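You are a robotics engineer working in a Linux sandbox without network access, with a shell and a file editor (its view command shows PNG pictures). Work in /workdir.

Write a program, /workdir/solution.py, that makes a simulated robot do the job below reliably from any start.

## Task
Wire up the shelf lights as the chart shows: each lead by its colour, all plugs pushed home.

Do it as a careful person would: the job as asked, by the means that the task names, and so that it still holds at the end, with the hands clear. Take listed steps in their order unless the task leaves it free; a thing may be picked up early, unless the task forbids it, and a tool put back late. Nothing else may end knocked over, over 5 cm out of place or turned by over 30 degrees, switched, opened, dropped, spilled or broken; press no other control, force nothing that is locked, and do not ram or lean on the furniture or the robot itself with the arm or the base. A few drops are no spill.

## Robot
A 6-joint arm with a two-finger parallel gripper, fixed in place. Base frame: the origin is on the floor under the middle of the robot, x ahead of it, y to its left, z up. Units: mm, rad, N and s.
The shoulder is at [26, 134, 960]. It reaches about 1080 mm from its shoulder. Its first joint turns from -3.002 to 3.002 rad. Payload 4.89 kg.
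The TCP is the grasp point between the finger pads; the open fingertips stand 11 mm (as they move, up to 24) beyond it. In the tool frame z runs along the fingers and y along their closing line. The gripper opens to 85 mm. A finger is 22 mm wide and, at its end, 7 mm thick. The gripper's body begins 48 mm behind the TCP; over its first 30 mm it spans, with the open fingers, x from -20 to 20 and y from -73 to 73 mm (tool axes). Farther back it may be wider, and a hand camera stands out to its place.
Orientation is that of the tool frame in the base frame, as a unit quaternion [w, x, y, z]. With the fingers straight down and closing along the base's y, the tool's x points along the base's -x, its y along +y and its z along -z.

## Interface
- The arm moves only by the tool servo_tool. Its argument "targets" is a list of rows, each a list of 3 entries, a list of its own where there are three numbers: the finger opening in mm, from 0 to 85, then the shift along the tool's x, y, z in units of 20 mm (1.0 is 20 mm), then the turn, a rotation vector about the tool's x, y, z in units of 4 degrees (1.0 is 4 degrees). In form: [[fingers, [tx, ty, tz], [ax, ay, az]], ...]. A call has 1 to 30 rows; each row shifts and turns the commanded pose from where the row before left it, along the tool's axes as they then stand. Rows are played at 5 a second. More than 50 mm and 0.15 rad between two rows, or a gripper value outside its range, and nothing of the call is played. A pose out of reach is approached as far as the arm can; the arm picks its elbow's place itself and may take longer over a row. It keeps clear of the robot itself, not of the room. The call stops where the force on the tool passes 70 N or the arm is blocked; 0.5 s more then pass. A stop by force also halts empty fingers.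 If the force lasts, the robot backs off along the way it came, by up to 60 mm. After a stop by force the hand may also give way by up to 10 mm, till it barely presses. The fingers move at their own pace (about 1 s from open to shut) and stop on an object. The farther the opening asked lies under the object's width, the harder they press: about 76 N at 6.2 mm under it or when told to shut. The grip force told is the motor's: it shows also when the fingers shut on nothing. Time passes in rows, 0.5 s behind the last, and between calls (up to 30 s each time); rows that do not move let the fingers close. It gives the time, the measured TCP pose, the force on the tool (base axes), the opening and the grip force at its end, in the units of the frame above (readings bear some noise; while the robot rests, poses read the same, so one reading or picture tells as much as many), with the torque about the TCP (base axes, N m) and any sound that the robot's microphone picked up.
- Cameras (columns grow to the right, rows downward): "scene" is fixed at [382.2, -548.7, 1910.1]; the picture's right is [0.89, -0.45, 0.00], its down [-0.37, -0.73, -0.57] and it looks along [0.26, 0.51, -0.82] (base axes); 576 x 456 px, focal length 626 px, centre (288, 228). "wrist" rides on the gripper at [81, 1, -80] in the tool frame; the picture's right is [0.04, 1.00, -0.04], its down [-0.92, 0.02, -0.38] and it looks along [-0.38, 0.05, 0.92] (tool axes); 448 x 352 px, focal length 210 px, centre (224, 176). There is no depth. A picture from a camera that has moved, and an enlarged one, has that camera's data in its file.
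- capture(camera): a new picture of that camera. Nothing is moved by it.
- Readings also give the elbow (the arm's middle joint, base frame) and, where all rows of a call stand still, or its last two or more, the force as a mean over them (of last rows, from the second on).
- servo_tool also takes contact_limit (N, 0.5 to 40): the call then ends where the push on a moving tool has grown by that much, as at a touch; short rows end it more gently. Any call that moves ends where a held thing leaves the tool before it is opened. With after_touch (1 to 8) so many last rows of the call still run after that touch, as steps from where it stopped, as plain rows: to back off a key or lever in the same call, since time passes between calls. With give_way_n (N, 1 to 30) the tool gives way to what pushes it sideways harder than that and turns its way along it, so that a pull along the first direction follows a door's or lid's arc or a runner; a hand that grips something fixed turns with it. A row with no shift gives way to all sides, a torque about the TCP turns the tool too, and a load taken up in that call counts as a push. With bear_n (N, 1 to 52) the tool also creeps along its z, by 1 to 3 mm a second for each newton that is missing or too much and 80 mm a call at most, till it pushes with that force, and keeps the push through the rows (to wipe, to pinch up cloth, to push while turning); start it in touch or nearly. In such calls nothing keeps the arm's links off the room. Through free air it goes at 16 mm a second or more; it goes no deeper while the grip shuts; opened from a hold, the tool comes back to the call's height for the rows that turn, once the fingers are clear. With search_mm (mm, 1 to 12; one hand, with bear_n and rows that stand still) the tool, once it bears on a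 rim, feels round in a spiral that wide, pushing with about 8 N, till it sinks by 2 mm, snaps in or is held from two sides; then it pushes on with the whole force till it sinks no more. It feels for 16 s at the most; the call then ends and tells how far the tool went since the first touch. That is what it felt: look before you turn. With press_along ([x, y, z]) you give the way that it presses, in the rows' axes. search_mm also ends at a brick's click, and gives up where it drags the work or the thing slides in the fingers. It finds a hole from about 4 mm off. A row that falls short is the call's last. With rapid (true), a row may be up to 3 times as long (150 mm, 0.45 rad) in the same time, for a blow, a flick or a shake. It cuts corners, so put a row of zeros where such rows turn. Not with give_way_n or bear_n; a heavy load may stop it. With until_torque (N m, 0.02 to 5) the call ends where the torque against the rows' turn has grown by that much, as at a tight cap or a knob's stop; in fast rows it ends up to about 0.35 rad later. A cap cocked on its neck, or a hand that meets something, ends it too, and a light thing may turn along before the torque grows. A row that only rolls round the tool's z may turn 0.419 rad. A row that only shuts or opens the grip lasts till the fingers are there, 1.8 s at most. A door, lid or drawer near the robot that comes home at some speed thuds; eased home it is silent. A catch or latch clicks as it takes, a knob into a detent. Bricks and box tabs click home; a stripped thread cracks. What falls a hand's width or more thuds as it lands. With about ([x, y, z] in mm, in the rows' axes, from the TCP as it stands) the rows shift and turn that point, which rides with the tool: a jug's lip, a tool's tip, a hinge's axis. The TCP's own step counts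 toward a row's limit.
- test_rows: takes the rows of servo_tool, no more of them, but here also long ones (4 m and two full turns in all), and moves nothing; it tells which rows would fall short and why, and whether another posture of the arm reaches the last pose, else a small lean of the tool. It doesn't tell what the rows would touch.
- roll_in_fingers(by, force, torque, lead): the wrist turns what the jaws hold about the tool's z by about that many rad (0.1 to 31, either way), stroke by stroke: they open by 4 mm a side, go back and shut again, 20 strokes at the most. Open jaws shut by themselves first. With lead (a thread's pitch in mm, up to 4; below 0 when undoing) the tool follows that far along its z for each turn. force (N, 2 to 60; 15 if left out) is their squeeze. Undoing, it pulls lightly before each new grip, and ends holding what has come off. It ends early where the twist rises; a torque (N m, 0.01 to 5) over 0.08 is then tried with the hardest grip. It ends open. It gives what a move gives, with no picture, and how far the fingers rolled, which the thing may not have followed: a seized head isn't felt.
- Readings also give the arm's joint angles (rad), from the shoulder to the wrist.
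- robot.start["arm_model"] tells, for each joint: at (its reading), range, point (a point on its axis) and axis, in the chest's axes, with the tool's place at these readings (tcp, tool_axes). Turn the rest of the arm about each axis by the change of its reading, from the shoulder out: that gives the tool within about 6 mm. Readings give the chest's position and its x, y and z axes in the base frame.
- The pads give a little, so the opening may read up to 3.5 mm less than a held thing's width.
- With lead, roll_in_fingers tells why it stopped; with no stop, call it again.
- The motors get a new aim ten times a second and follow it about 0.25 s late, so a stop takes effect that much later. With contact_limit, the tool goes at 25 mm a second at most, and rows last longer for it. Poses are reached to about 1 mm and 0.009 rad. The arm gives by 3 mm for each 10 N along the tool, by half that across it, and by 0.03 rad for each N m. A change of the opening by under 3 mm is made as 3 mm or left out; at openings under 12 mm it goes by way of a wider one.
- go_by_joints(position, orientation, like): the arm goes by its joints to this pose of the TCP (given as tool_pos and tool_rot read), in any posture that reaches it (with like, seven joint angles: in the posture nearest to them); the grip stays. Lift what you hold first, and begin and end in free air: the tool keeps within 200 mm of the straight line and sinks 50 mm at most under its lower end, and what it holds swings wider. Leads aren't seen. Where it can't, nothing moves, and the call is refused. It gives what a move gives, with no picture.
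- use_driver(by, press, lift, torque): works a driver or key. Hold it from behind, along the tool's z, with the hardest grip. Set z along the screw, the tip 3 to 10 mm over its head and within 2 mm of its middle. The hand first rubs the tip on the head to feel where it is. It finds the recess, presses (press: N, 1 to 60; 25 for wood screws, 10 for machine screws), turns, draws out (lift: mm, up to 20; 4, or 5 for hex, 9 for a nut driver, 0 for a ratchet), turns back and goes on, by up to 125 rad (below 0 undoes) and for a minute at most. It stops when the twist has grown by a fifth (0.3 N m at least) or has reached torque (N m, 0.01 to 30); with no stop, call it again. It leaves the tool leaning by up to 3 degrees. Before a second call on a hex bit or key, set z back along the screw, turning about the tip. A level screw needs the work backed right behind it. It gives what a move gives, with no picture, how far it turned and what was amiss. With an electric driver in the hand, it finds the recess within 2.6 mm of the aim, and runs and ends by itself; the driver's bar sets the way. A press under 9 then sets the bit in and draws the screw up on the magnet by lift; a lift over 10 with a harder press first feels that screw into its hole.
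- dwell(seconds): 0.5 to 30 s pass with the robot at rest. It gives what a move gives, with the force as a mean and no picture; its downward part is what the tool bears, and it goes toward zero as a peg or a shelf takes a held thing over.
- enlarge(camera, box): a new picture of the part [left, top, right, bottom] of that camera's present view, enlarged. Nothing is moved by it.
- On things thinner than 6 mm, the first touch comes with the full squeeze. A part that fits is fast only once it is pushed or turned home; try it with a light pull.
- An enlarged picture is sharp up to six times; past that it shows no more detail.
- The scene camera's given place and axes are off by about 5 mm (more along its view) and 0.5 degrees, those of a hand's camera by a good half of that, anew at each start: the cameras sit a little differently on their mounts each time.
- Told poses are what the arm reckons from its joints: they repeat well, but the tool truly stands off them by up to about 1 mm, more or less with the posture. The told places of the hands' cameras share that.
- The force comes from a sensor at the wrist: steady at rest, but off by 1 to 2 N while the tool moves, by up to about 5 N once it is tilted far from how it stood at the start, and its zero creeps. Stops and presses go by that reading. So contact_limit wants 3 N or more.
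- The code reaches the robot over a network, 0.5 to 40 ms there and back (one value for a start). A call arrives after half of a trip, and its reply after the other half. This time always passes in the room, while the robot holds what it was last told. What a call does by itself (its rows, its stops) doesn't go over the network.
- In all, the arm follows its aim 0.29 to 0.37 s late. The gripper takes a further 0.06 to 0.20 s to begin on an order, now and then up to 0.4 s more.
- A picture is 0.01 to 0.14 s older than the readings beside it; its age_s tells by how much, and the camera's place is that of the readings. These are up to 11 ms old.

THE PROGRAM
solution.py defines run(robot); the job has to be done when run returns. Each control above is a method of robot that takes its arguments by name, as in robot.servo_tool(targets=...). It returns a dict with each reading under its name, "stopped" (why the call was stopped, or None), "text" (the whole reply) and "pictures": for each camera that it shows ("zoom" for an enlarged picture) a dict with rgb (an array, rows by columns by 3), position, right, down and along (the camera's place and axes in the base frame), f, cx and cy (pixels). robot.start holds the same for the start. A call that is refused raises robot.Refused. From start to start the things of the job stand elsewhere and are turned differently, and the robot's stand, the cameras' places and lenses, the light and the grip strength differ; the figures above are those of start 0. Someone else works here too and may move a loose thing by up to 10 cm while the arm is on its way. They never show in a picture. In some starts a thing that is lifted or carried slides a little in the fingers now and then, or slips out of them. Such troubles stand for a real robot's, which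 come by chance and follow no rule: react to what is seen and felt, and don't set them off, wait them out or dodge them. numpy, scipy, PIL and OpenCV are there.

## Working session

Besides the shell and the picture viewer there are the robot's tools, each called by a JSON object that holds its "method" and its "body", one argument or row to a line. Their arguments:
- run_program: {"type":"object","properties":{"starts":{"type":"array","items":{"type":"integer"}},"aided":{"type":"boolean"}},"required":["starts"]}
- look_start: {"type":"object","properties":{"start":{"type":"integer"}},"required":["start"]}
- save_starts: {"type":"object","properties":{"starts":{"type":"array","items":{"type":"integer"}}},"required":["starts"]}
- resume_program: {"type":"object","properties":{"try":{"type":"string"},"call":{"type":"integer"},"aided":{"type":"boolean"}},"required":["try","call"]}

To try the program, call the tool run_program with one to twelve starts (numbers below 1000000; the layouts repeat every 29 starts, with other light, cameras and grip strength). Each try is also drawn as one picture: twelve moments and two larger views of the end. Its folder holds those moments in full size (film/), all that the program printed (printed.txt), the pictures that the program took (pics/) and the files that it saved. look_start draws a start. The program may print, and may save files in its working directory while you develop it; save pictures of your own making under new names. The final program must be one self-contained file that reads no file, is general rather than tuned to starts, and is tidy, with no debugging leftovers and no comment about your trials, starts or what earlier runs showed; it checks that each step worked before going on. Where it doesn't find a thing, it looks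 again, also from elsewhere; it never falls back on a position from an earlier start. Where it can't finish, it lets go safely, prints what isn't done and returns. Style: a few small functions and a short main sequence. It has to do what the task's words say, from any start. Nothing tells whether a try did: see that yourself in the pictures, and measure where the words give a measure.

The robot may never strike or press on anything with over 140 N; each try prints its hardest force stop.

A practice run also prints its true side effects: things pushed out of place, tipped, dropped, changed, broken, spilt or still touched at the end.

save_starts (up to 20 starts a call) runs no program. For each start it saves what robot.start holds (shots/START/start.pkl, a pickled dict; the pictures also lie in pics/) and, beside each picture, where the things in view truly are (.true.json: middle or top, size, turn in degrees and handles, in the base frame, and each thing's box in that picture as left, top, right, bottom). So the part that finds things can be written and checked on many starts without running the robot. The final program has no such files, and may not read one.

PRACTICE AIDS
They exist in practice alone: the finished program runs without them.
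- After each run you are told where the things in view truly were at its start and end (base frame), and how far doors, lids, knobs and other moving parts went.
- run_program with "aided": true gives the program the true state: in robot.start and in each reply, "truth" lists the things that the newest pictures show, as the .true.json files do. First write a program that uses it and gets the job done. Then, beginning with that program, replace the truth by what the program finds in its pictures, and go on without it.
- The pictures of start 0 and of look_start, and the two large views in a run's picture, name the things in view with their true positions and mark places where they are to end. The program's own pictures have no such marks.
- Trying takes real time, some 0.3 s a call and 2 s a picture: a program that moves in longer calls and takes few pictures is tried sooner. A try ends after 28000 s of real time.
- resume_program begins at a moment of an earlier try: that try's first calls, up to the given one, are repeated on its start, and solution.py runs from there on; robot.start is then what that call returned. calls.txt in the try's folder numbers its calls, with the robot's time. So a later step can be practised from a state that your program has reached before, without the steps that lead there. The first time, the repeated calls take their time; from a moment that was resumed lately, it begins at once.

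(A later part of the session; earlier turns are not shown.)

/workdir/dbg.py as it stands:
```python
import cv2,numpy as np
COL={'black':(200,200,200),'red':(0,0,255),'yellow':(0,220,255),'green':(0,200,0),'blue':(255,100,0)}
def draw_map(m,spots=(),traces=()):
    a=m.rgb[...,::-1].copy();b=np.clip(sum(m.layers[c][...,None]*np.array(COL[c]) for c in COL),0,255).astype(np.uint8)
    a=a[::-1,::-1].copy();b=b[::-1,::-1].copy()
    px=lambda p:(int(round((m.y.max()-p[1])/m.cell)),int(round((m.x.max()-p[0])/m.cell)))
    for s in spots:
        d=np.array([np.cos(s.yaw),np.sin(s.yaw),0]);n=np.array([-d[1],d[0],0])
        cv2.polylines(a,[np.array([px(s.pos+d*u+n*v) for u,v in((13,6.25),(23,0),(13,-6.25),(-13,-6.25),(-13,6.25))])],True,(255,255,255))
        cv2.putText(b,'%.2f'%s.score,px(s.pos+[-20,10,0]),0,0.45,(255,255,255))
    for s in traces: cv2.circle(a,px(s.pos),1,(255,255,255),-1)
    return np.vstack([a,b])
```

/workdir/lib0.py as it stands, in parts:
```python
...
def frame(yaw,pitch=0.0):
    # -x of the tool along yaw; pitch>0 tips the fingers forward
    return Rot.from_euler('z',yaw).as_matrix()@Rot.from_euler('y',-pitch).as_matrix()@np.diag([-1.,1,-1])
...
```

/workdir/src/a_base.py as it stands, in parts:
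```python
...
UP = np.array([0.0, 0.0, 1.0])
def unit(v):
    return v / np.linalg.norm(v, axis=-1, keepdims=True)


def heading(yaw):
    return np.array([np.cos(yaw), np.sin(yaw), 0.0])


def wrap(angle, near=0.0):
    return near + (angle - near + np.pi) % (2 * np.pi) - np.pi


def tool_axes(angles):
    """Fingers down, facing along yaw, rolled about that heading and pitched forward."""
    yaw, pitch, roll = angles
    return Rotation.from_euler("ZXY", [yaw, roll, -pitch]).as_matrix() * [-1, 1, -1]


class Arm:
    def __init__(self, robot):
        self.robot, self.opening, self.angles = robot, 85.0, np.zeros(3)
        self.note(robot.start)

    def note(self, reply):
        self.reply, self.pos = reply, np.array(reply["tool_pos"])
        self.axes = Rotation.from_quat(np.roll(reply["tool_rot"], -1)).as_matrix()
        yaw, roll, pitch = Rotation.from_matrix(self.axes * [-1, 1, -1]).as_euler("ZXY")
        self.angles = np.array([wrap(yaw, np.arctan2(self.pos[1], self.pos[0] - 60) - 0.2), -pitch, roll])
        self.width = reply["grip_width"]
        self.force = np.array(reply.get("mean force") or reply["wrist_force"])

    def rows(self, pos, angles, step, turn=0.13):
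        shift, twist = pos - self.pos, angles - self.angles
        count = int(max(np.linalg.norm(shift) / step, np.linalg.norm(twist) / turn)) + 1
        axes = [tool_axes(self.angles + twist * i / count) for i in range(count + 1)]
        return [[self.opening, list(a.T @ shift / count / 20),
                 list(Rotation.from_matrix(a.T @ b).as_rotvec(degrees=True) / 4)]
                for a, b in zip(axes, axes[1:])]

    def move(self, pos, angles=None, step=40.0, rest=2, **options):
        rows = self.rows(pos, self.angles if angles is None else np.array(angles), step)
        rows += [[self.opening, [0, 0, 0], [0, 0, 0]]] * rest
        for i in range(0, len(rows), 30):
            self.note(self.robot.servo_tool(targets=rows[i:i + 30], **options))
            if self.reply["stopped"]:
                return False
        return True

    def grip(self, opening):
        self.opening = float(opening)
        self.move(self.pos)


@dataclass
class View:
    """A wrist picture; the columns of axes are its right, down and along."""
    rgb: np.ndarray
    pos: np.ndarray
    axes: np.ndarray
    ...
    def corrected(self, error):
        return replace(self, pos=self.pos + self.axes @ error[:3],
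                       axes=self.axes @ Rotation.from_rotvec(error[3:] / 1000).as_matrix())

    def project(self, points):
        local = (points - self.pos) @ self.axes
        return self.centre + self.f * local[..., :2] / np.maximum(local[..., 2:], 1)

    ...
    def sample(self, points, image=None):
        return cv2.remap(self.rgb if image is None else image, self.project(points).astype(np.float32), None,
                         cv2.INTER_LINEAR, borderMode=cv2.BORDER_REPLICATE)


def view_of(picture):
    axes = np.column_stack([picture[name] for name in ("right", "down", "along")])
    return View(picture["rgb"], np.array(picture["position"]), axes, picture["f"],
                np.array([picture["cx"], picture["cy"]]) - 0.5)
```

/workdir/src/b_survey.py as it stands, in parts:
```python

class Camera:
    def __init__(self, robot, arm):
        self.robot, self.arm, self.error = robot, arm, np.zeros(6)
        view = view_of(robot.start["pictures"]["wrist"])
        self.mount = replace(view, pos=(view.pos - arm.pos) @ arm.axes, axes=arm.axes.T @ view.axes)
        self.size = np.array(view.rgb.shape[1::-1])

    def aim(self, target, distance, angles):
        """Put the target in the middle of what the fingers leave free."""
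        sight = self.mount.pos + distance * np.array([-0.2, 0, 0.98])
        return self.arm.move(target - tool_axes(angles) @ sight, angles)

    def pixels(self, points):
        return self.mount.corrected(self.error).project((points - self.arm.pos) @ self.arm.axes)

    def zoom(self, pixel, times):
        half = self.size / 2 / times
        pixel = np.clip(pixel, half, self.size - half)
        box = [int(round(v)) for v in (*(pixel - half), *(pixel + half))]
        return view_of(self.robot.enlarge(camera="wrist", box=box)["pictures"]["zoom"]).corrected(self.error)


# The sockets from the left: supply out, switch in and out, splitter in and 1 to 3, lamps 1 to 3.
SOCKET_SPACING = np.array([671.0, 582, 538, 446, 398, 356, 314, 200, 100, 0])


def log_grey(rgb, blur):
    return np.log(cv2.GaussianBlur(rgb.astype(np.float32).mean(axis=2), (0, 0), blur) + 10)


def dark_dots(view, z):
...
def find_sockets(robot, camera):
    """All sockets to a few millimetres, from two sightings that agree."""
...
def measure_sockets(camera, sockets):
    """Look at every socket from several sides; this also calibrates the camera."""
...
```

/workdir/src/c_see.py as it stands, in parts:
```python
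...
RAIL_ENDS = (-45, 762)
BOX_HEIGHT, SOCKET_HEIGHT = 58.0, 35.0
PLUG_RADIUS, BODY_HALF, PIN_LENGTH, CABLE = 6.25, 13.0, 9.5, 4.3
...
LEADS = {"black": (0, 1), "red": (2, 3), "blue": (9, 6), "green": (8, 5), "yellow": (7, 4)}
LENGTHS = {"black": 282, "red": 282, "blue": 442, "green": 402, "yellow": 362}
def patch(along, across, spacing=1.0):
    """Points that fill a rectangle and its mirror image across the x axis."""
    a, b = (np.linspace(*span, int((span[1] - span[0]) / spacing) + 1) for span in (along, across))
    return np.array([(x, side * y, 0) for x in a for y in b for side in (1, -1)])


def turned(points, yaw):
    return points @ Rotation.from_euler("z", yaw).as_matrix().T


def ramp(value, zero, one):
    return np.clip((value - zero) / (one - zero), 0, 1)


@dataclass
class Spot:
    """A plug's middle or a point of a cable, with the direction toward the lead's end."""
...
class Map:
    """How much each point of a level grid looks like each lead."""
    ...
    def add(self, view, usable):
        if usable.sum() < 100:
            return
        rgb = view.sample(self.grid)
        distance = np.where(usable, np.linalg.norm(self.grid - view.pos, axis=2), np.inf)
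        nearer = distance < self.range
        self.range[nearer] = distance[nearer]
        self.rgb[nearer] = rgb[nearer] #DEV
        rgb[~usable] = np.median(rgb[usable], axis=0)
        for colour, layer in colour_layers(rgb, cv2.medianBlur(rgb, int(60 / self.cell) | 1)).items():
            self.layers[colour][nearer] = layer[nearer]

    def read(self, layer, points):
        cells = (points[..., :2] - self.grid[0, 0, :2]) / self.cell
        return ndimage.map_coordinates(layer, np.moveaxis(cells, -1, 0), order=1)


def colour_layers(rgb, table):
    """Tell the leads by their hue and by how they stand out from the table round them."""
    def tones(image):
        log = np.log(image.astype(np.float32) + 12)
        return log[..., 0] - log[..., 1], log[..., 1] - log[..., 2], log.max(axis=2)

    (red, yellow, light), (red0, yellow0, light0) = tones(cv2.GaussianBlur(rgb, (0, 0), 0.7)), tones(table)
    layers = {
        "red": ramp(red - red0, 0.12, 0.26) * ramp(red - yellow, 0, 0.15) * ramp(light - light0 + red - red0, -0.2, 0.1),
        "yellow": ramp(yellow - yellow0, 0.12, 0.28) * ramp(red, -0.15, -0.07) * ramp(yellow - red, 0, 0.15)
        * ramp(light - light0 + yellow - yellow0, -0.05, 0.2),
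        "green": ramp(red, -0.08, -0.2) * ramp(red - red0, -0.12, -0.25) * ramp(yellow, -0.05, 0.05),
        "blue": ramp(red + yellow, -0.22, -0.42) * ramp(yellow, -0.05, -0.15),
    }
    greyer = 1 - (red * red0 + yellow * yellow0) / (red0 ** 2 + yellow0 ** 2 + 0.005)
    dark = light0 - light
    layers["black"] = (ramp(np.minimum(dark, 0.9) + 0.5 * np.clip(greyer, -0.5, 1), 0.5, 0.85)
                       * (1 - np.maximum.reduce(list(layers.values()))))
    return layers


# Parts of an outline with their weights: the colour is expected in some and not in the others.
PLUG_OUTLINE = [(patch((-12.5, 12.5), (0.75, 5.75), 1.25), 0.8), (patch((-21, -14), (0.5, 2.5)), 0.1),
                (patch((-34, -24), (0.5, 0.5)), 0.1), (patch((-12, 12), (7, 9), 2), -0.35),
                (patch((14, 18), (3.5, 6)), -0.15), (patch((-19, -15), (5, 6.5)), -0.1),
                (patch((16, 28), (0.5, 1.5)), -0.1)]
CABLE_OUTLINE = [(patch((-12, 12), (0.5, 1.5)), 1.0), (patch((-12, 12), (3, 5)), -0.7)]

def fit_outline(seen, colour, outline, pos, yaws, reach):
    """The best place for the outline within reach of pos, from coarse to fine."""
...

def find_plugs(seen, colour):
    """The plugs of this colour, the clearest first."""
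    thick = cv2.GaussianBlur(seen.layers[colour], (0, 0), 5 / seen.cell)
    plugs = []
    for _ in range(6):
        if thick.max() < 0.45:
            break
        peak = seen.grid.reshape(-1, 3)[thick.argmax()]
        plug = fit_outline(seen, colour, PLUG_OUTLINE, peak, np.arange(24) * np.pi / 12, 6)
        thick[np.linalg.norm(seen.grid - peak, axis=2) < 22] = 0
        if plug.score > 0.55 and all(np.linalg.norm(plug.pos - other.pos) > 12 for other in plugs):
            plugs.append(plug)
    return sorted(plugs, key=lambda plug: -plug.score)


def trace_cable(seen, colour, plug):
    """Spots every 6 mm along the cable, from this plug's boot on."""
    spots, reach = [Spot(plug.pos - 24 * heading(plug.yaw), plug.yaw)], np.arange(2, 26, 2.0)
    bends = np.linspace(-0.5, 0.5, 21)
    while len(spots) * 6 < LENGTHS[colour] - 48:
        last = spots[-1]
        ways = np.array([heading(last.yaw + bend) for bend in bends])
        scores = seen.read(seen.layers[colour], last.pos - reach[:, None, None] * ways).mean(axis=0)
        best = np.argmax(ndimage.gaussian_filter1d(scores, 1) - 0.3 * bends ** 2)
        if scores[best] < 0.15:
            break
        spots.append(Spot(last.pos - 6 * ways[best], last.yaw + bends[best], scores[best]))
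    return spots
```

View /workdir/v/a.png

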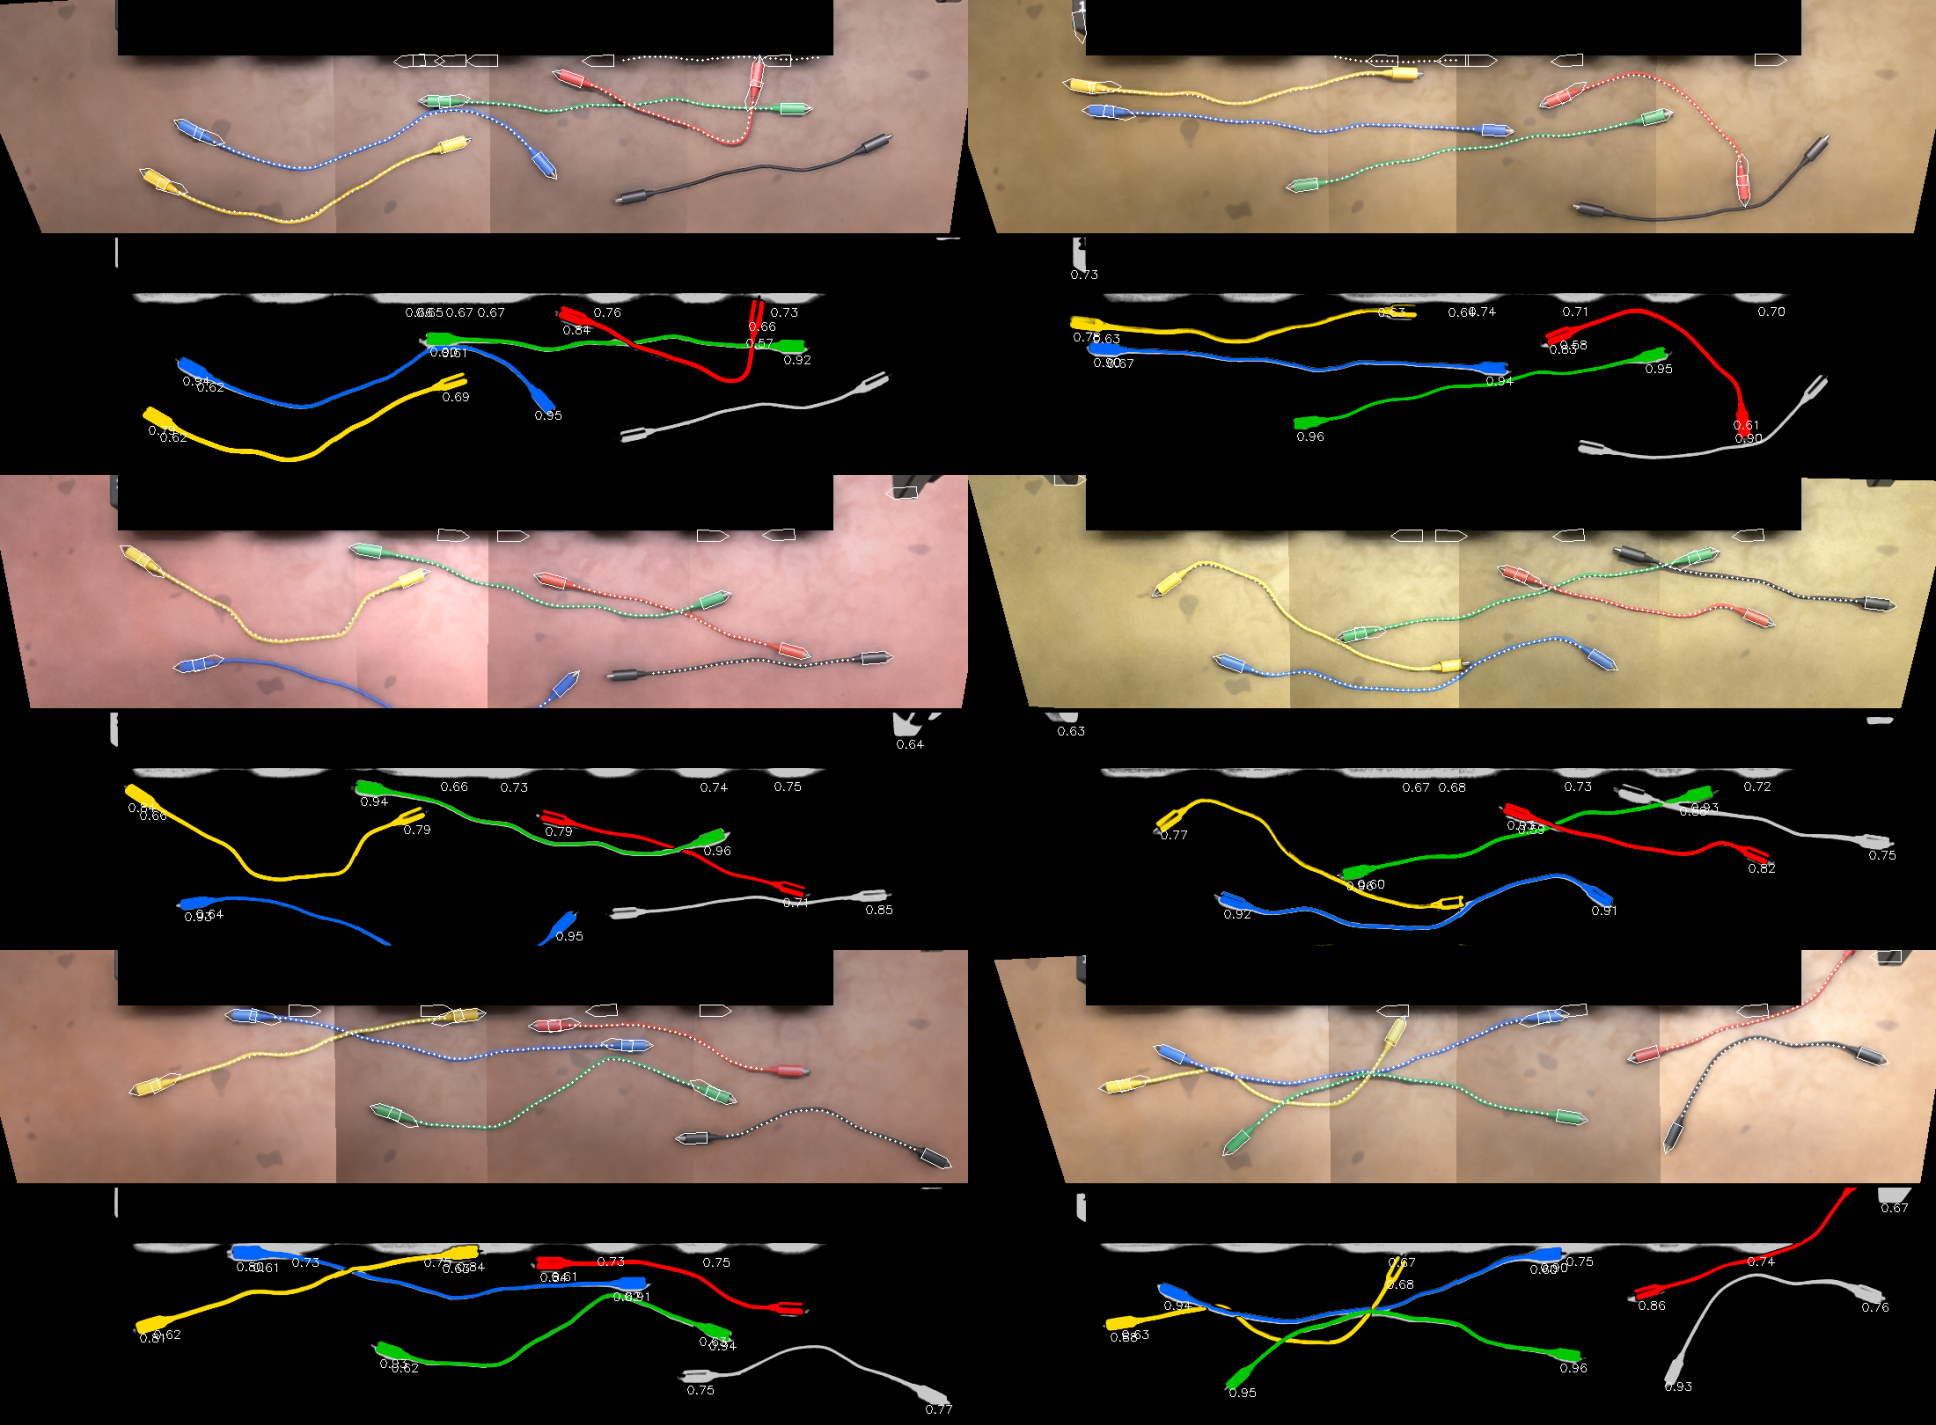

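```bash
cd /workdir; python3 - <<'E'
import re
s=open('src/a_base.py').read()
a=s.index('class Arm:');b=s.index('@dataclass\nclass View')
s=s[:a]+'''class Arm:
    """Moves the tool in a level frame of choice; orientations are (yaw, pitch, roll)."""

    def __init__(self, robot):
        self.robot, self.opening, self.reply = robot, 85.0, robot.start
        self.shoulder = np.add(robot.start["chest position"], robot.start["arm_model"]["point"][0])
        self.set_frame(np.zeros(3), 0.0)

    def set_frame(self, origin, yaw):
        self.origin, self.frame = origin, Rotation.from_euler("z", yaw).as_matrix()
        self.note(self.reply)

    def note(self, reply):
        self.reply, self.width = reply, reply["grip_width"]
        self.pos = (reply["tool_pos"] - self.origin) @ self.frame
        self.force = reply["wrist_force"] @ self.frame
        self.axes = self.frame.T @ Rotation.from_quat(np.roll(reply["tool_rot"], -1)).as_matrix()
        yaw, roll, pitch = Rotation.from_matrix(self.axes * [-1, 1, -1]).as_euler("ZXY")
        self.angles = self.unwound(self.pos, (yaw, -pitch, roll))

    def posture(self, pos, angles):
        """For a pose: the arm's bearing, its stretch and the cosine of its last joint's angle."""
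        axes = tool_axes(angles)
        wrist = pos - 242 * axes[:, 2] - (self.shoulder - self.origin) @ self.frame
        bearing = np.arctan2(wrist[1], wrist[0]) - np.arcsin(min(1, 134 / np.hypot(*wrist[:2])))
        across = heading(bearing + np.pi / 2)
        link = unit(np.cross(axes[:, 2], across))
        return bearing, np.linalg.norm(wrist - 100 * link - 134 * across), -axes[:, 0] @ link

    def reaches(self, pos, angles):
        _, stretch, twist = self.posture(pos, angles)
        return 200 < stretch < 803 and twist > np.cos(2.9)

    def unwound(self, pos, angles):
        return np.array([wrap(angles[0], self.posture(pos, angles)[0]), *angles[1:]])

    def rows(self, pos, angles, step, turn):
        shift, twist = pos - self.pos, self.unwound(pos, angles) - self.angles
        count = int(max(np.linalg.norm(shift) / step, np.linalg.norm(twist) / turn)) + 1
        axes = [tool_axes(self.angles + twist * i / count) for i in range(count + 1)]
        return [[self.opening, list(a.T @ shift / count / 20),
                 list(Rotation.from_matrix(a.T @ b).as_rotvec(degrees=True) / 4)]
                for a, b in zip(axes, axes[1:])]

    def move(self, pos, angles=None, step=40.0, rest=2, **options):
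        """Go straight to the pose; False if something stopped the move."""
        rows = self.rows(pos, self.angles if angles is None else angles, step, 0.11)
        rows += [[self.opening, [0, 0, 0], [0, 0, 0]]] * rest
        for i in range(0, len(rows), 30):
            self.note(self.robot.servo_tool(targets=rows[i:i + 30], **options))
            if self.reply["stopped"]:
                return False
        return True

    def grip(self, opening):
        self.opening = float(opening)
        self.move(self.pos)


'''+s[b:]
s=s.replace('''    def project(self''','''    def in_frame(self, origin, frame):
        return replace(self, pos=(self.pos - origin) @ frame, axes=frame.T @ self.axes)

    def project(self''')
open('src/a_base.py','w').write(s)

s=open('src/b_survey.py').read()
a=s.index('class Camera');b=s.index('# The sockets from')
s=s[:a]+'''class Camera:
    def __init__(self, robot, arm):
        self.robot, self.arm, self.error = robot, arm, np.zeros(6)
        self.mount = view_of(robot.start["pictures"]["wrist"]).in_frame(arm.pos, arm.axes)
        self.size = np.array(self.mount.rgb.shape[1::-1])

    def aim(self, target, distance, *choices):
        """Put the target amid what the fingers leave free, in the first orientation that is in reach."""
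        sight = self.mount.pos + distance * np.array([-0.2, 0, 0.98])
        poses = [(target - tool_axes(angles) @ sight, angles) for angles in choices]
        self.arm.move(*next((pose for pose in poses if self.arm.reaches(*pose)), poses[-1]))

    def pixels(self, points):
        return self.mount.corrected(self.error).project((points - self.arm.pos) @ self.arm.axes)

    def zoom(self, pixel, times):
        half = self.size / 2 / times
        pixel = np.clip(pixel, half, self.size - half)
        box = [int(round(v)) for v in (*(pixel - half), *(pixel + half))]
        view = view_of(self.robot.enlarge(camera="wrist", box=box)["pictures"]["zoom"])
        return view.corrected(self.error).in_frame(self.arm.origin, self.arm.frame)

    def shows(self, view, points):
        """Which points lie in the picture and not behind the nearly shut fingers."""
        pixels, ray = view.project(points), (points - view.pos) @ self.arm.axes
        ahead, aside = -ray[..., 0] / ray[..., 2], np.abs(ray[..., 1] / ray[..., 2])
        return np.all((pixels > 0) & (pixels < self.size - 1), axis=-1) & (ahead < np.where(aside < 0.45, 0.56, 0.9))


'''+s[b:]
open('src/b_survey.py','w').write(s)

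s=open('src/c_see.py').read()
a=s.index('def colour_layers');b=s.index('# Parts of an outline')
s=s[:a]+'''def colour_layers(rgb, cell):
    """Tell the leads by their hue and by how they stand out from the table round them."""
    def tones(image):
        log = np.log(cv2.GaussianBlur(image.astype(np.float32), (0, 0), 0.7) + 8)
        return np.array([log[..., 0] - log[..., 1], log[..., 1] - log[..., 2], log.max(axis=2)])

    def disc(size):
        return cv2.getStructuringElement(cv2.MORPH_ELLIPSE, (int(size / cell) | 1,) * 2)

    red, yellow, _ = own = tones(rgb)
    redder, yellower, lighter = own - tones(cv2.medianBlur(rgb, int(60 / cell) | 1))
    layers = {
        "red": ramp(redder, 0.12, 0.28) * ramp(red - yellow, 0, 0.15) * ramp(lighter + redder, -0.2, 0.1),
        "yellow": ramp(yellower, 0.12, 0.3) * ramp(yellow - red, 0, 0.15) * ramp(lighter + yellower, -0.05, 0.2)
        * ramp(red, -0.15, -0.07),
        "green": ramp(red, -0.08, -0.2) * ramp(redder, -0.12, -0.25) * ramp(yellow, -0.05, 0.05),
        "blue": ramp(red + yellow, -0.25, -0.45) * ramp(yellow, -0.05, -0.15),
    }
    coloured = cv2.dilate(np.maximum.reduce(list(layers.values())), disc(5))
    greyer = np.clip(-redder - yellower, -0.4, 0.4)
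    layers["black"] = ramp(np.minimum(-lighter, 0.7) + 1.5 * greyer, 0.6, 0.9) * (1 - coloured)
    return {colour: cv2.morphologyEx(layer, cv2.MORPH_CLOSE, disc(7)) for colour, layer in layers.items()}


'''+s[b:]
s=s.replace('''colour_layers(rgb, cv2.medianBlur(rgb, int(60 / self.cell) | 1)).items():
            self.layers[colour][nearer] = layer[nearer]
''','''colour_layers(rgb, self.cell).items():
            self.layers[colour][nearer] = layer[nearer]
        self.layers["black"][by_rail(self.grid, 12)] = 0  # the rail's shadow
''')
s=s.replace('''def ramp(''','''def by_rail(points, margin):
    x, y = points[..., 0], points[..., 1]
    return (x > -margin) & (y > RAIL_ENDS[0] - margin) & (y < RAIL_ENDS[1] + margin)


def ramp(''')
a=s.index('def find_plugs');b=s.index('def trace_cable')
s=s[:a]+'''def find_plugs(seen, colour):
    """The plugs of this colour, the clearest first."""
    thick = cv2.GaussianBlur(seen.layers[colour], (0, 0), 5 / seen.cell)
    fits, plugs = [], []
    while thick.max() > 0.5 and len(fits) < 8:
        peak = seen.grid.reshape(-1, 3)[thick.argmax()]
        fits.append(fit_outline(seen, colour, PLUG_OUTLINE, peak, np.arange(24) * np.pi / 12, 6))
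        thick[np.hypot(seen.x - peak[0], seen.y - peak[1]) < 22] = 0
    for plug in sorted(fits, key=lambda fit: -fit.score):
        if plug.score > 0.62 and all(np.linalg.norm(plug.pos - other.pos) > 35 for other in plugs):
            plugs.append(plug)
    return plugs


'''+s[b:]
open('src/c_see.py','w').write(s)
E
cat > src/d_plan.py <<'E'


class Bench:
    """What is known of the job: the sockets, which of them are done, and where grips have failed."""

    def __init__(self, arm, camera, sockets):
        self.arm, self.camera, self.done, self.failed = arm, camera, set(), []
        left = sockets[0] - sockets[-1]
        arm.set_frame(np.array([*sockets[-1, :2], sockets[:, 2].mean() - SOCKET_HEIGHT]), np.arctan2(-left[0], left[1]))
        self.sockets = (sockets - arm.origin) @ arm.frame
        self.edge = self.find_edge()

    def look_down(self, target, distance, times, yaws=(0,)):
        self.camera.aim(target, distance, *((yaw, pitch, 0) for pitch in np.arange(-0.15, 0.7, 0.15) for yaw in yaws))
        return self.camera.zoom(self.camera.pixels(target), times)

    def find_edge(self):
        """The x of the table's front edge: the strongest line along the rail."""
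        view = self.look_down(np.array([-200.0, 250, 0]), 330, 1.3)
        grid = Map((-290, 80), (-120, 420), 0, 1.0).grid
        picture = np.log(view.sample(grid) + 10.0)
        change = np.linalg.norm(picture[6:] - picture[:-6], axis=2)
        return grid[3 + ndimage.gaussian_filter1d(np.percentile(change, 40, axis=1), 2).argmax(), 0, 0]

    def paint(self, seen, view):
        behind = seen.grid + (view.pos - seen.grid) * (BOX_HEIGHT - seen.grid[..., 2:]) / view.pos[2]
        free = (seen.x > self.edge + 3) & ~by_rail(seen.grid, 1) & ~by_rail(behind, 0)
        seen.add(view, free & self.camera.shows(view, seen.grid))

    def overview(self, misses=0):
        """A map of the table before the rail; after misses it is taken from other places."""
        seen = Map((self.edge, -300), (70, 915), 5, 1.0)
        stations = [-20, 215, 450, 690] if misses % 2 == 0 else [-170, 100, 330, 570, 740]
        for y in stations[::1 if self.arm.pos[1] < 330 else -1]:
            self.paint(seen, self.look_down(np.array([-125.0 + 20 * (misses % 3), y, 0]), 340, 1.45))
        return seen

    def close_up(self, pos, yaws):
        seen = Map(pos - 60, pos + 60, pos[2], 0.5)
        self.paint(seen, self.look_down(pos, 200, 2.4, yaws))
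        return seen

    def open_sockets(self, colour):
        return [index for index in LEADS[colour] if index not in self.done]

    def anchors(self, colour):
        return [self.sockets[index] for index in LEADS[colour] if index in self.done]


OPENING = 20.0
CARRY_HEIGHT = 50.0
FINGERTIPS = patch((-11, 11), (OPENING / 2, OPENING / 2 + 7), 1.75) + 24 * UP
# Points on the underside of the hand in the tool frame: fingertips, fingers, knuckles and camera.
HAND = np.concatenate([FINGERTIPS, patch((-11, 11), (23, 23), 2) + 14 * UP, patch((-20, 20), (0, 24), 8) - 14 * UP,
                       patch((-14, 14), (36, 36), 7) - 20 * UP, patch((-14, 14), (42, 42), 7) - 27 * UP,
                       patch((62, 110), (0, 24), 8) - 64 * UP])


@dataclass
class Grip:
    """A way to take a lead: at its plug, or at its cable so far behind the plug."""
    colour: str
    spot: Spot
    behind: float
    pos: np.ndarray
    angles: tuple
    firm: bool
    cost: float


def obstacle_heights(bench, seen, colour):
    """How high the other leads stand over each point of the map."""
    heights = np.zeros(seen.x.shape)
    for other in set(LEADS) - {colour}:
        layer = seen.layers[other]
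        thick = ndimage.maximum_filter(cv2.GaussianBlur(layer, (0, 0), 4 / seen.cell), int(13 / seen.cell)) > 0.8
        height = np.where(thick, 2 * PLUG_RADIUS, CABLE)
        for anchor in bench.anchors(other):
            height = np.maximum(height, np.interp(np.hypot(seen.x, seen.y - anchor[1]), (50, 130), (42, 0)))
        heights = np.maximum(heights, height * (layer > 0.6))
    return heights


def free_room(bench, seen, colour):
    """The distance from each point of the map to another lead, the rail or the table's edge."""
    others = np.maximum.reduce([layer for other, layer in seen.layers.items() if other != colour])
    taken = ndimage.binary_opening(others > 0.6) | by_rail(seen.grid, 35) | (seen.x < bench.edge + 20)
    return ndimage.distance_transform_edt(~taken & np.isfinite(seen.range)) * seen.cell


def grip_position(spot, angles):
    """The TCP's place with the fingertips on the table round the spot, clear of a plug's front."""
    axes, ahead = tool_axes(angles), heading(angles[0])
    tips = FINGERTIPS @ axes.T
    pos = spot.pos + ahead * (BODY_HALF - 3.5 - (tips @ ahead).max())
    upward = np.cross(ahead, axes[:, 1])
    return pos + upward * (-tips[:, 2].min() - pos[2]) / upward[2]


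def socket_angles(bench, index, pitch):
    """The orientation in which a plug held at this pitch reaches the socket, or None."""
    held = (grip_position(Spot(PLUG_RADIUS * UP, 0), (0, pitch, 0)) - PLUG_RADIUS * UP) @ tool_axes((0, pitch, 0))
    choices = [(0, pitch, roll) for roll in (0, 0.12, 0.24, 0.36)]
    return next((a for a in choices if bench.arm.reaches(bench.sockets[index] - [8, 0, 0] + tool_axes(a) @ held, a)), None)


def plan_grip(bench, seen, heights, colour, spot, behind=0.0):
    """The best way to take the lead at this spot, or None. Only a firm grip will do for plugging in."""
    if seen.read(heights, spot.pos + turned(patch((-14, 12), (0, 3)), spot.yaw)).mean() > 0.3:
        return None
    leans = [(pitch, roll) for pitch in (0, 0.12, 0.24, 0.36, 0.48) for roll in (0, 0.08, -0.08, 0.16, -0.16, 0.24, -0.24)]
    grips = []
    for flip in (0, np.pi):
        for pitch, roll in [(0, 0)] if behind else leans:
            angles = (spot.yaw + flip, pitch, roll)
            pos = grip_position(spot, angles)
            hand = pos + HAND @ tool_axes(angles).T
            tall = np.where(hand[:, 0] > 70, 300, BOX_HEIGHT) * by_rail(hand, 2)
            rest = (np.maximum(seen.read(heights, hand), tall) - hand[:, 2]).max()
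            if rest + 17 * abs(roll) > (0.5 if behind else CABLE + 0.2) or not bench.arm.reaches(pos + 25 * UP, angles):
                continue
            firm = not (behind or flip or abs(roll) > 0.1) and \
                socket_angles(bench, bench.open_sockets(colour)[0], pitch) is not None
            cost = (not firm) + 0.7 * (rest > 0.5) + 0.5 * pitch + 2 * abs(roll) + 0.05 * flip
            grips.append(Grip(colour, spot, behind, pos, angles, firm, cost))
    return min(grips, key=lambda grip: grip.cost, default=None)


def loose_ends(bench, seen, colour):
    """For each loose end, the nearer to its socket first: its plug if seen, and its cable from there on."""
    anchors = bench.anchors(colour)
    plugs = [plug for plug in find_plugs(seen, colour)
             if all(np.hypot(*(plug.pos - anchor)[:2]) > 40 for anchor in anchors)][:2 - len(anchors)]
    ends = [(plug, trace_cable(seen, colour, plug)) for plug in plugs]
    if anchors and not plugs:
        start = fit_outline(seen, colour, CABLE_OUTLINE, np.array([-35, anchors[0][1], 5]), np.linspace(-0.4, 0.4, 5), 14)
        ends = [(None, reverse(trace_cable(seen, colour, replace(start, pos=start.pos + 24 * heading(start.yaw)))))]
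    elif len(plugs) == 1 and not anchors:
        ends.append((None, reverse(ends[0][1])))
    first, second = bench.sockets[list(LEADS[colour]), 1]
    return sorted(ends, key=lambda end: end[1][0].pos[1] * (second - first))


def reverse(cable):
    return [replace(spot, yaw=spot.yaw + np.pi) for spot in cable[::-1]]


def lead_grips(bench, seen, colour):
    """All ways to take this lead now."""
    heights = obstacle_heights(bench, seen, colour)
    for rank, (plug, cable) in enumerate(loose_ends(bench, seen, colour)):
        spots = [(spot, 24.0 + 6 * i) for i, spot in enumerate(cable) if 2 < i < 36 and spot.score > 0.6]
        for spot, behind in spots + ([(plug, 0.0)] if plug else []):
            grip = spot.pos[0] > bench.edge + 8 and plan_grip(bench, seen, heights, colour, spot, behind)
            if grip:
                grip.cost += 2.2 * rank + (0.5 + behind / 150 if behind else 0)
                grip.cost += 1.2 * sum(np.linalg.norm(spot.pos - place) < 25 for place in bench.failed)
                yield grip


def choose_grip(bench, seen):
    """The next grip: a half-done lead comes first, then the chart's leads in their order."""
    colours = sorted((c for c in LEADS if bench.open_sockets(c)), key=lambda c: len(bench.open_sockets(c)))
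    best = None
    for rank, colour in enumerate(colours):
        if best and best.cost < 3 * rank:
            break
        grips = [replace(grip, cost=grip.cost + 3 * rank) for grip in lead_grips(bench, seen, colour)]
        best = min(grips + ([best] if best else []), key=lambda grip: grip.cost, default=None)
    return best


def drag_route(bench, seen, grip):
    """Places and yaws for a lead's first plug that leave its second one in free room."""
    first, second = bench.sockets[list(LEADS[grip.colour])]
    way, length = np.sign(first[1] - second[1]), LENGTHS[grip.colour]
    turning = seen.y + way * (length - 8)
    slack = length - 12 - np.hypot(seen.x, seen.y - first[1])
    score = np.minimum(free_room(bench, seen, grip.colour), 38) - 0.06 * slack
    score[(slack < 0) | (turning > bench.sockets[0, 1]) | (turning < -110)] = -np.inf
    best = np.unravel_index(score.argmax(), score.shape)
    lane, end = np.clip(seen.x[best], bench.edge + 50, -65), turning[best]
    start = grip.spot.pos[1] + way * min(80, 0.4 * way * (end - grip.spot.pos[1]))
    print('   tail aim', seen.grid[best], score[best].round(), 'end', end) #DEV
    return [(np.array([lane, y, CARRY_HEIGHT]), way * 1.1) for y in (start, end) if way * (y - grip.spot.pos[1]) > 0]


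def clear_places(bench, seen, grip):
    """Places and yaws to put the gripped spot down so that its plug lies free, the best first."""
    room, spot, options = free_room(bench, seen, grip.colour), grip.spot, []
    for place in seen.grid[25:int(-bench.edge) - 55:10, 200:-150:10].reshape(-1, 3):
        back = spot.pos - place
        travel = np.linalg.norm(back)
        if travel > 320 or any(np.linalg.norm(place - anchor) > LENGTHS[grip.colour] - grip.behind - 25
                               for anchor in bench.anchors(grip.colour)):
            continue
        for yaw in [np.arctan2(back[1], back[0])] if grip.behind else spot.yaw + np.linspace(-1, 1, 5):
            bend = abs(wrap(yaw - spot.yaw))
            if bend < 1.4 and travel > 0.8 * grip.behind:
                options.append((place, yaw, 0.06 * travel + 4 * bend))
    plugs = np.array([place + grip.behind * heading(yaw) for place, yaw, _ in options]).reshape(-1, 3)
    scores = np.minimum(seen.read(room, plugs), 32) - [cost for _, _, cost in options]
    return [options[i][:2] for i in np.argsort(-scores)]
E
cat > src/e_act.py <<'E'


def tip_height(arm):
    return arm.pos[2] + (FINGERTIPS @ arm.axes[2]).min()


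def rise(arm, height, **options):
    """Draw the hand up along its fingers' plane till the fingertips are at this height."""
    upward = np.cross(heading(arm.angles[0]), arm.axes[:, 1])
    return arm.move(arm.pos + upward * max(0, height - tip_height(arm)) / upward[2], step=12, rest=0, **options)


def let_go(arm):
    arm.grip(OPENING)
    rise(arm, 90)


def feel_table(bench, seen):
    """Touch a bare place of the table and count heights from there."""
    arm = bench.arm
    room = free_room(bench, seen, None) - 0.05 * np.abs(seen.y - 300)
    place = seen.grid.reshape(-1, 3)[room.argmax()]
    arm.move(place + 45 * UP, (0, 0, 0))
    touched = not arm.move(place + 5 * UP, step=2.5, contact_limit=4)
    print('table', tip_height(arm).round(1), 'edge', bench.edge) #DEV
    if touched and abs(tip_height(arm)) < 3:
        bench.sockets -= tip_height(arm) * UP
        arm.origin += tip_height(arm) * UP
        arm.note(arm.reply)
    rise(arm, 90)


def recheck(bench, grip):
    """Plan the grip anew from close by; None if the lead is no longer there."""
    pos = np.array([*grip.spot.pos[:2], CABLE / 2 if grip.behind else PLUG_RADIUS])
    seen = bench.close_up(pos, (grip.angles[0], 0))
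    if grip.behind:
        spots = [fit_outline(seen, grip.colour, CABLE_OUTLINE, pos, grip.spot.yaw + np.linspace(-0.3, 0.3, 5), 4)]
    else:
        spots = [plug for plug in find_plugs(seen, grip.colour) if np.linalg.norm(plug.pos - pos) < 25]
    show('close', seen, spots) #DEV
    if not spots or spots[0].score < 0.5:
        return None
    return plan_grip(bench, seen, obstacle_heights(bench, seen, grip.colour), grip.colour, spots[0], grip.behind)


def holds(arm, grip):
    return 0.6 < arm.width < 8 if grip.behind else 10.5 < arm.width < 14.5


def take(arm, grip):
    """Feel down to the table and shut the fingers. Gives the gripped spot in the tool frame, or None."""
    upward = np.cross(heading(grip.angles[0]), tool_axes(grip.angles)[:, 1])
    arm.move(grip.pos + 70 * upward, grip.angles, rest=0)
    arm.move(grip.pos + 28 * upward, grip.angles, step=15)
    arm.move(grip.pos - 4 * upward, grip.angles, step=2.5, contact_limit=4)
    height = tip_height(arm)
    print('   touch', height.round(1), 'off', (arm.pos - grip.pos).round(1), end=' ') #DEV
    if height > (2.5 if grip.behind else 9):
        return None
    arm.grip(0)
    print('width', arm.width) #DEV
    if not holds(arm, grip):
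        return None
    grip.firm &= height < 2.2
    return (np.array([*grip.spot.pos[:2], min(height, 1.5) + arm.width / 2]) - arm.pos) @ arm.axes * [1, 0, 1]


def carry(arm, held, place, angles):
    """Bring the held spot to the place; False if the lead caught on something or slipped out."""
    pos = place - tool_axes(angles) @ held
    return arm.move(pos, angles, step=10, rest=0, contact_limit=6) or \
        (arm.width > 0.6 and not arm.reaches(pos, angles))


def put_down(arm):
    if arm.width > 0.6:
        arm.move(arm.pos - (tip_height(arm) - 2) * UP, step=5, contact_limit=4)
    let_go(arm)


def move_aside(bench, seen, grip, held):
    """Lay the lead where its plug can be taken firmly."""
    arm = bench.arm
    for place, yaw in clear_places(bench, seen, grip):
        angles = (grip.angles[0] + yaw - grip.spot.yaw, grip.angles[1], 0)
        place = np.array([*place[:2], 16 if grip.behind else 30])
        plug = Spot(np.array([*(place + grip.behind * heading(yaw))[:2], PLUG_RADIUS]), yaw)
        if arm.reaches(place - tool_axes(angles) @ held, angles):
            again = plan_grip(bench, seen, np.zeros(seen.x.shape), grip.colour, plug)
            if again and again.firm:
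                print('   aside', place, np.round(yaw, 2)) #DEV
                return rise(arm, place[2] - 4, contact_limit=6) and carry(arm, held, place, angles)
    return False


def push_home(arm, held, socket):
    """Push the held plug straight in; True once it has snapped in or stands at its full depth."""
    home = socket - [BODY_HALF, 0, 0] - arm.axes @ held
    snapped = False
    for limit in (24, 40):
        arm.move(home + [12, 0, 0], step=1.2, rest=0, contact_limit=limit)
        snapped |= "snap" in arm.reply["text"]
        short = home[0] - arm.pos[0]
        print('   push', limit, 'snap', snapped, 'off', (arm.pos - home).round(1), arm.force.round(1), arm.width) #DEV
        if snapped or not 0 < short < PIN_LENGTH - 2:
            break
    return snapped or abs(short) < 1.5


def plug_in(bench, seen, grip, held):
    """Carry the firmly held plug to its socket and push it home."""
    arm, index = bench.arm, bench.open_sockets(grip.colour)[0]
    socket, pitch = bench.sockets[index], grip.angles[1]
    angles = socket_angles(bench, index, pitch)
    route = [(np.array([min(grip.spot.pos[0], -60), grip.spot.pos[1], CARRY_HEIGHT]), grip.angles)]
    if not bench.anchors(grip.colour):
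        route += [(place, (yaw, pitch, 0)) for place, yaw in drag_route(bench, seen, grip)]
    route += [(np.array([-70, socket[1], CARRY_HEIGHT]), angles), (socket - [34, 0, 0], angles)]
    if not (rise(arm, CARRY_HEIGHT - 10, contact_limit=6)
            and all(carry(arm, held, *pose) and holds(arm, grip) for pose in route)):
        return False
    arm.move(socket - [32, 0, 0] - tool_axes(angles) @ held, angles, contact_limit=6)
    snap_hand(bench, held, 'before') #DEV
    if not push_home(arm, held, socket):
        snap_hand(bench, held, 'failed') #DEV
        arm.move(arm.pos - [25, 0, 0], step=3)
        carry(arm, held, socket - [85, 0, 0], (0, pitch, 0))
        return False
    let_go(arm)
    if confirm(bench, grip.colour, index):
        bench.done.add(index)
    return index in bench.done


def stands_out(bench, colour, index):
    """How far the plug in this socket is seen to stand out; None if there is none."""
    middle = bench.sockets[index] - [BODY_HALF, 0, 0]
    seen = bench.close_up(middle, (np.pi / 2,))
    plug = fit_outline(seen, colour, SEATED_OUTLINE, middle - [3, 0, 0], [0], 4)
    show('seat', seen, [plug]) #DEV
    print('   seat', index, (plug.pos - middle).round(1), round(plug.yaw, 2), round(plug.score, 2)) #DEV
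    return middle[0] - plug.pos[0] if plug.score > 0.55 and abs(plug.pos[1] - middle[1]) < 3 else None


def confirm(bench, colour, index):
    """See that the plug sits home, and push it again if it stands out."""
    arm, socket = bench.arm, bench.sockets[index]
    gap = stands_out(bench, colour, index)
    if gap is None or gap < 3:
        return gap is not None
    angles = next(filter(None, (socket_angles(bench, index, pitch) for pitch in PITCHES)))
    level = (0, angles[1], 0)
    held = (PLUG_RADIUS * UP - grip_position(Spot(PLUG_RADIUS * UP, 0), level)) @ tool_axes(level)
    pos = socket - [BODY_HALF + gap, 0, 0] - tool_axes(angles) @ held
    arm.move(pos - 50 * tool_axes(angles)[:, 2], angles)
    pushed = False
    if arm.move(pos, angles, step=5, contact_limit=5):
        arm.grip(0)
        pushed = arm.width > 10.5 and push_home(arm, held, socket)
    let_go(arm)
    return pushed


def handle(bench, seen, planned):
    """Take a lead and either plug it in or lay it where that can be done."""
    arm = bench.arm
    grip = recheck(bench, planned)
    print('   recheck', grip and (grip.spot.pos.round(1), np.round(grip.angles, 2), round(grip.spot.score, 2), grip.firm)) #DEV
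    held = take(arm, grip) if grip else None
    if held is not None: snap_hand(bench, held, 'taken') #DEV
    worked = held is not None and (plug_in if grip.firm else move_aside)(bench, seen, grip, held)
    if arm.opening < OPENING:
        put_down(arm)
    rise(arm, 90)
    if not worked:
        print('   FAILED') #DEV
        bench.failed.append(planned.spot.pos)


def wire_up(bench):
    feel_table(bench, bench.overview())
    misses = 0
    for _ in range(45):
        seen = bench.overview(misses)
        grip = choose_grip(bench, seen)
        show('over', seen, sum((find_plugs(seen, c) for c in LEADS), []), grip) #DEV
        print(_, 't', bench.arm.reply['time'], grip and (grip.colour, grip.spot.pos.round(), round(grip.spot.yaw, 2), grip.behind, grip.firm, round(grip.cost, 1))) #DEV
        misses = 0 if grip else misses + 1
        if grip:
            handle(bench, seen, grip)
        if len(bench.done) == len(bench.sockets):
            bench.done = {index for index, colour in sorted((i, c) for c in LEADS for i in LEADS[c])
                          if confirm(bench, colour, index)}
        if len(bench.done) == len(bench.sockets) or misses > 3:
            break


def run(robot):
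    arm = Arm(robot)
    camera = Camera(robot, arm)
    sockets = find_sockets(robot, camera)
    if sockets is not None:
        sockets = measure_sockets(camera, sockets)
    if sockets is None:
        print("Not done: the sockets were not found, so no lead is plugged in.")
        return
    arm.grip(OPENING)
    bench = Bench(arm, camera, sockets)
    wire_up(bench)
    show('over', bench.overview(), []) #DEV
    arm.move(np.array([-160.0, 330, 250]), (0, 0, 0))
    missing = [colour for colour in LEADS if bench.open_sockets(colour)]
    print("Not done: a plug is still out on these leads: " + ", ".join(missing) if missing else "All ten plugs are home.")
E
python3 - <<'E'
s=open('/workdir/src/c_see.py').read()
s=s.replace('''CABLE_OUTLINE =''','''SEATED_OUTLINE = [(patch((-12.5, -1), (0.75, 5.75), 1.25), 0.7), (patch((-22.5, -14), (0.5, 2.5)), 0.3),
                  (patch((-12, -1), (7, 9), 2), -0.3), (patch((-20, -13.5), (5, 6.5)), -0.2),
                  (patch((-30, -23.5), (3, 4)), -0.1)]
CABLE_OUTLINE =''',1)
open('/workdir/src/c_see.py','w').write(s)
s=open('/workdir/src/d_plan.py').read()
s=s.replace("for pitch in (0, 0.12, 0.24, 0.36, 0.48) for","for pitch in PITCHES for").replace("CARRY_HEIGHT = 50.0\n","CARRY_HEIGHT = 50.0\nPITCHES = (0, 0.12, 0.24, 0.36, 0.48)\n")
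open('/workdir/src/d_plan.py','w').write(s)
E
cat > src/z_dev.py <<'E'


np.set_printoptions(precision=1, suppress=True, linewidth=200, legacy='1.25')
_n = [0]
def show(name, seen, spots, grip=None):
    _n[0] += 1
    cv2.imwrite('d%03d_%s.jpg' % (_n[0], name), draw_map(seen, spots, [grip.spot] if grip else []))
def snap_hand(bench, held, name):
    _n[0] += 1
    v = bench.camera.zoom(bench.camera.pixels(bench.arm.pos + bench.arm.axes @ held), 4)
    cv2.imwrite('d%03d_%s.png' % (_n[0], name), v.rgb[..., ::-1])
    import pickle
    pickle.dump(dict(view=vars(v), pos=bench.arm.pos, axes=bench.arm.axes, held=held, angles=bench.arm.angles, width=bench.arm.width), open('d%03d_%s.pkl' % (_n[0], name), 'wb'))
_run = run
_print = print
def run(robot):
    global print
    log = open('log.txt', 'w', buffering=1)
    lines = []
    def print(*a, **k):
        _print(*a, **k, file=log); lines.append(' '.join(map(str, a)))
    class W:
        start = robot.start; Refused = robot.Refused; n = 0
        def __getattr__(s, name):
            def f(**k):
                r = getattr(robot, name)(**k); W.n += 1
                ex = [l for l in r['text'].split('\n') if l.startswith('heard') or 'short' in l]
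                if name == 'servo_tool' and (r['stopped'] and (k.get('contact_limit') in (None, 5, 6) or 'as much as was asked' not in r['stopped']) or (ex and ex != ['heard: snap'])):
                    print('   [call %d t %.0f %s %s F %s w %s]' % (W.n, r['time'], (r['stopped'] or '')[:110], ex, r['wrist_force'], r['grip_width']))
                return r
            return f
    _run(W())
    _print(lines[-1], 'failed steps', sum('FAILED' in l for l in lines), 'aside', sum('aside' in l for l in lines))
E
cat > build.sh <<'E'
#!/bin/bash
cd /workdir
if [ "$1" = final ]; then cat src/[a-e]_*.py | grep -v '#DEV' > solution.py; else cat src/[a-e]_*.py dbg.py src/z_dev.py > solution.py; fi
python3 -c "import solution"
E
chmod +x build.sh; ./build.sh
```

```text
(no output)
```

{"method": "run_program", "body": {
  "starts": [0]
}}

```text
start 0: the program ran to its end; ended at 899 s after 529 calls; force stops 0; side effects: none; picture: runs/009_start0/film.png
truly, at the start (base frame, mm): black lead middle [644.0, -44.0, 747.0]; black plug middle [663.0, 95.0, 750.0], turned 166.0 degrees; black plug middle [614.0, -181.0, 750.0], turned -11.0 degrees; red lead middle [735.0, -2.0, 749.0]; red plug middle [794.0, 123.0, 751.0], turned -108.0 degrees; red plug middle [733.0, -137.0, 750.0], turned -167.0 degrees; yellow lead middle [781.0, 397.0, 747.0]; yellow plug middle [773.0, 572.0, 750.0], turned -163.0 degrees; yellow plug middle [759.0, 218.0, 750.0], turned 133.0 degrees; green lead middle [707.0, 178.0, 747.0]; green plug middle [711.0, 366.0, 750.0], turned 163.0 degrees; green plug middle [783.0, 0.0, 750.0], turned 28.0 degrees; blue lead middle [694.0, 491.0, 747.0]; blue plug middle [659.0, 708.0, 750.0], turned 7.0 degrees; blue plug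 middle [677.0, 290.0, 751.0], turned 135.0 degrees
truly, at the end (base frame, mm): black lead middle [754.0, 532.0, 770.0]; black plug middle [833.0, 574.0, 779.0], turned 85.0 degrees; black plug middle [826.0, 485.0, 779.0], turned -90.0 degrees; red lead middle [746.0, 410.0, 767.0]; red plug middle [823.0, 441.0, 779.0], turned 50.0 degrees; red plug middle [816.0, 350.0, 779.0], turned -95.0 degrees; yellow lead middle [721.0, 208.0, 764.0]; yellow plug middle [813.0, 302.0, 779.0], turned -97.0 degrees; yellow plug middle [798.0, 104.0, 779.0], turned -164.0 degrees; green lead middle [718.0, 142.0, 760.0]; green plug middle [810.0, 260.0, 779.0], turned 86.0 degrees; green plug middle [791.0, 4.0, 779.0], turned 114.0 degrees; blue lead middle [714.0, 66.0, 761.0]; blue plug middle [807.0, 217.0, 779.0], turned -93.0 degrees; blue plug middle [784.0, -95.0, 779.0], turned -127.0 degrees; wiring chart middle [1062.0, 144.0, 878.0], turned -85.0 degrees
All ten plugs are home. failed steps 2 aside 6
```

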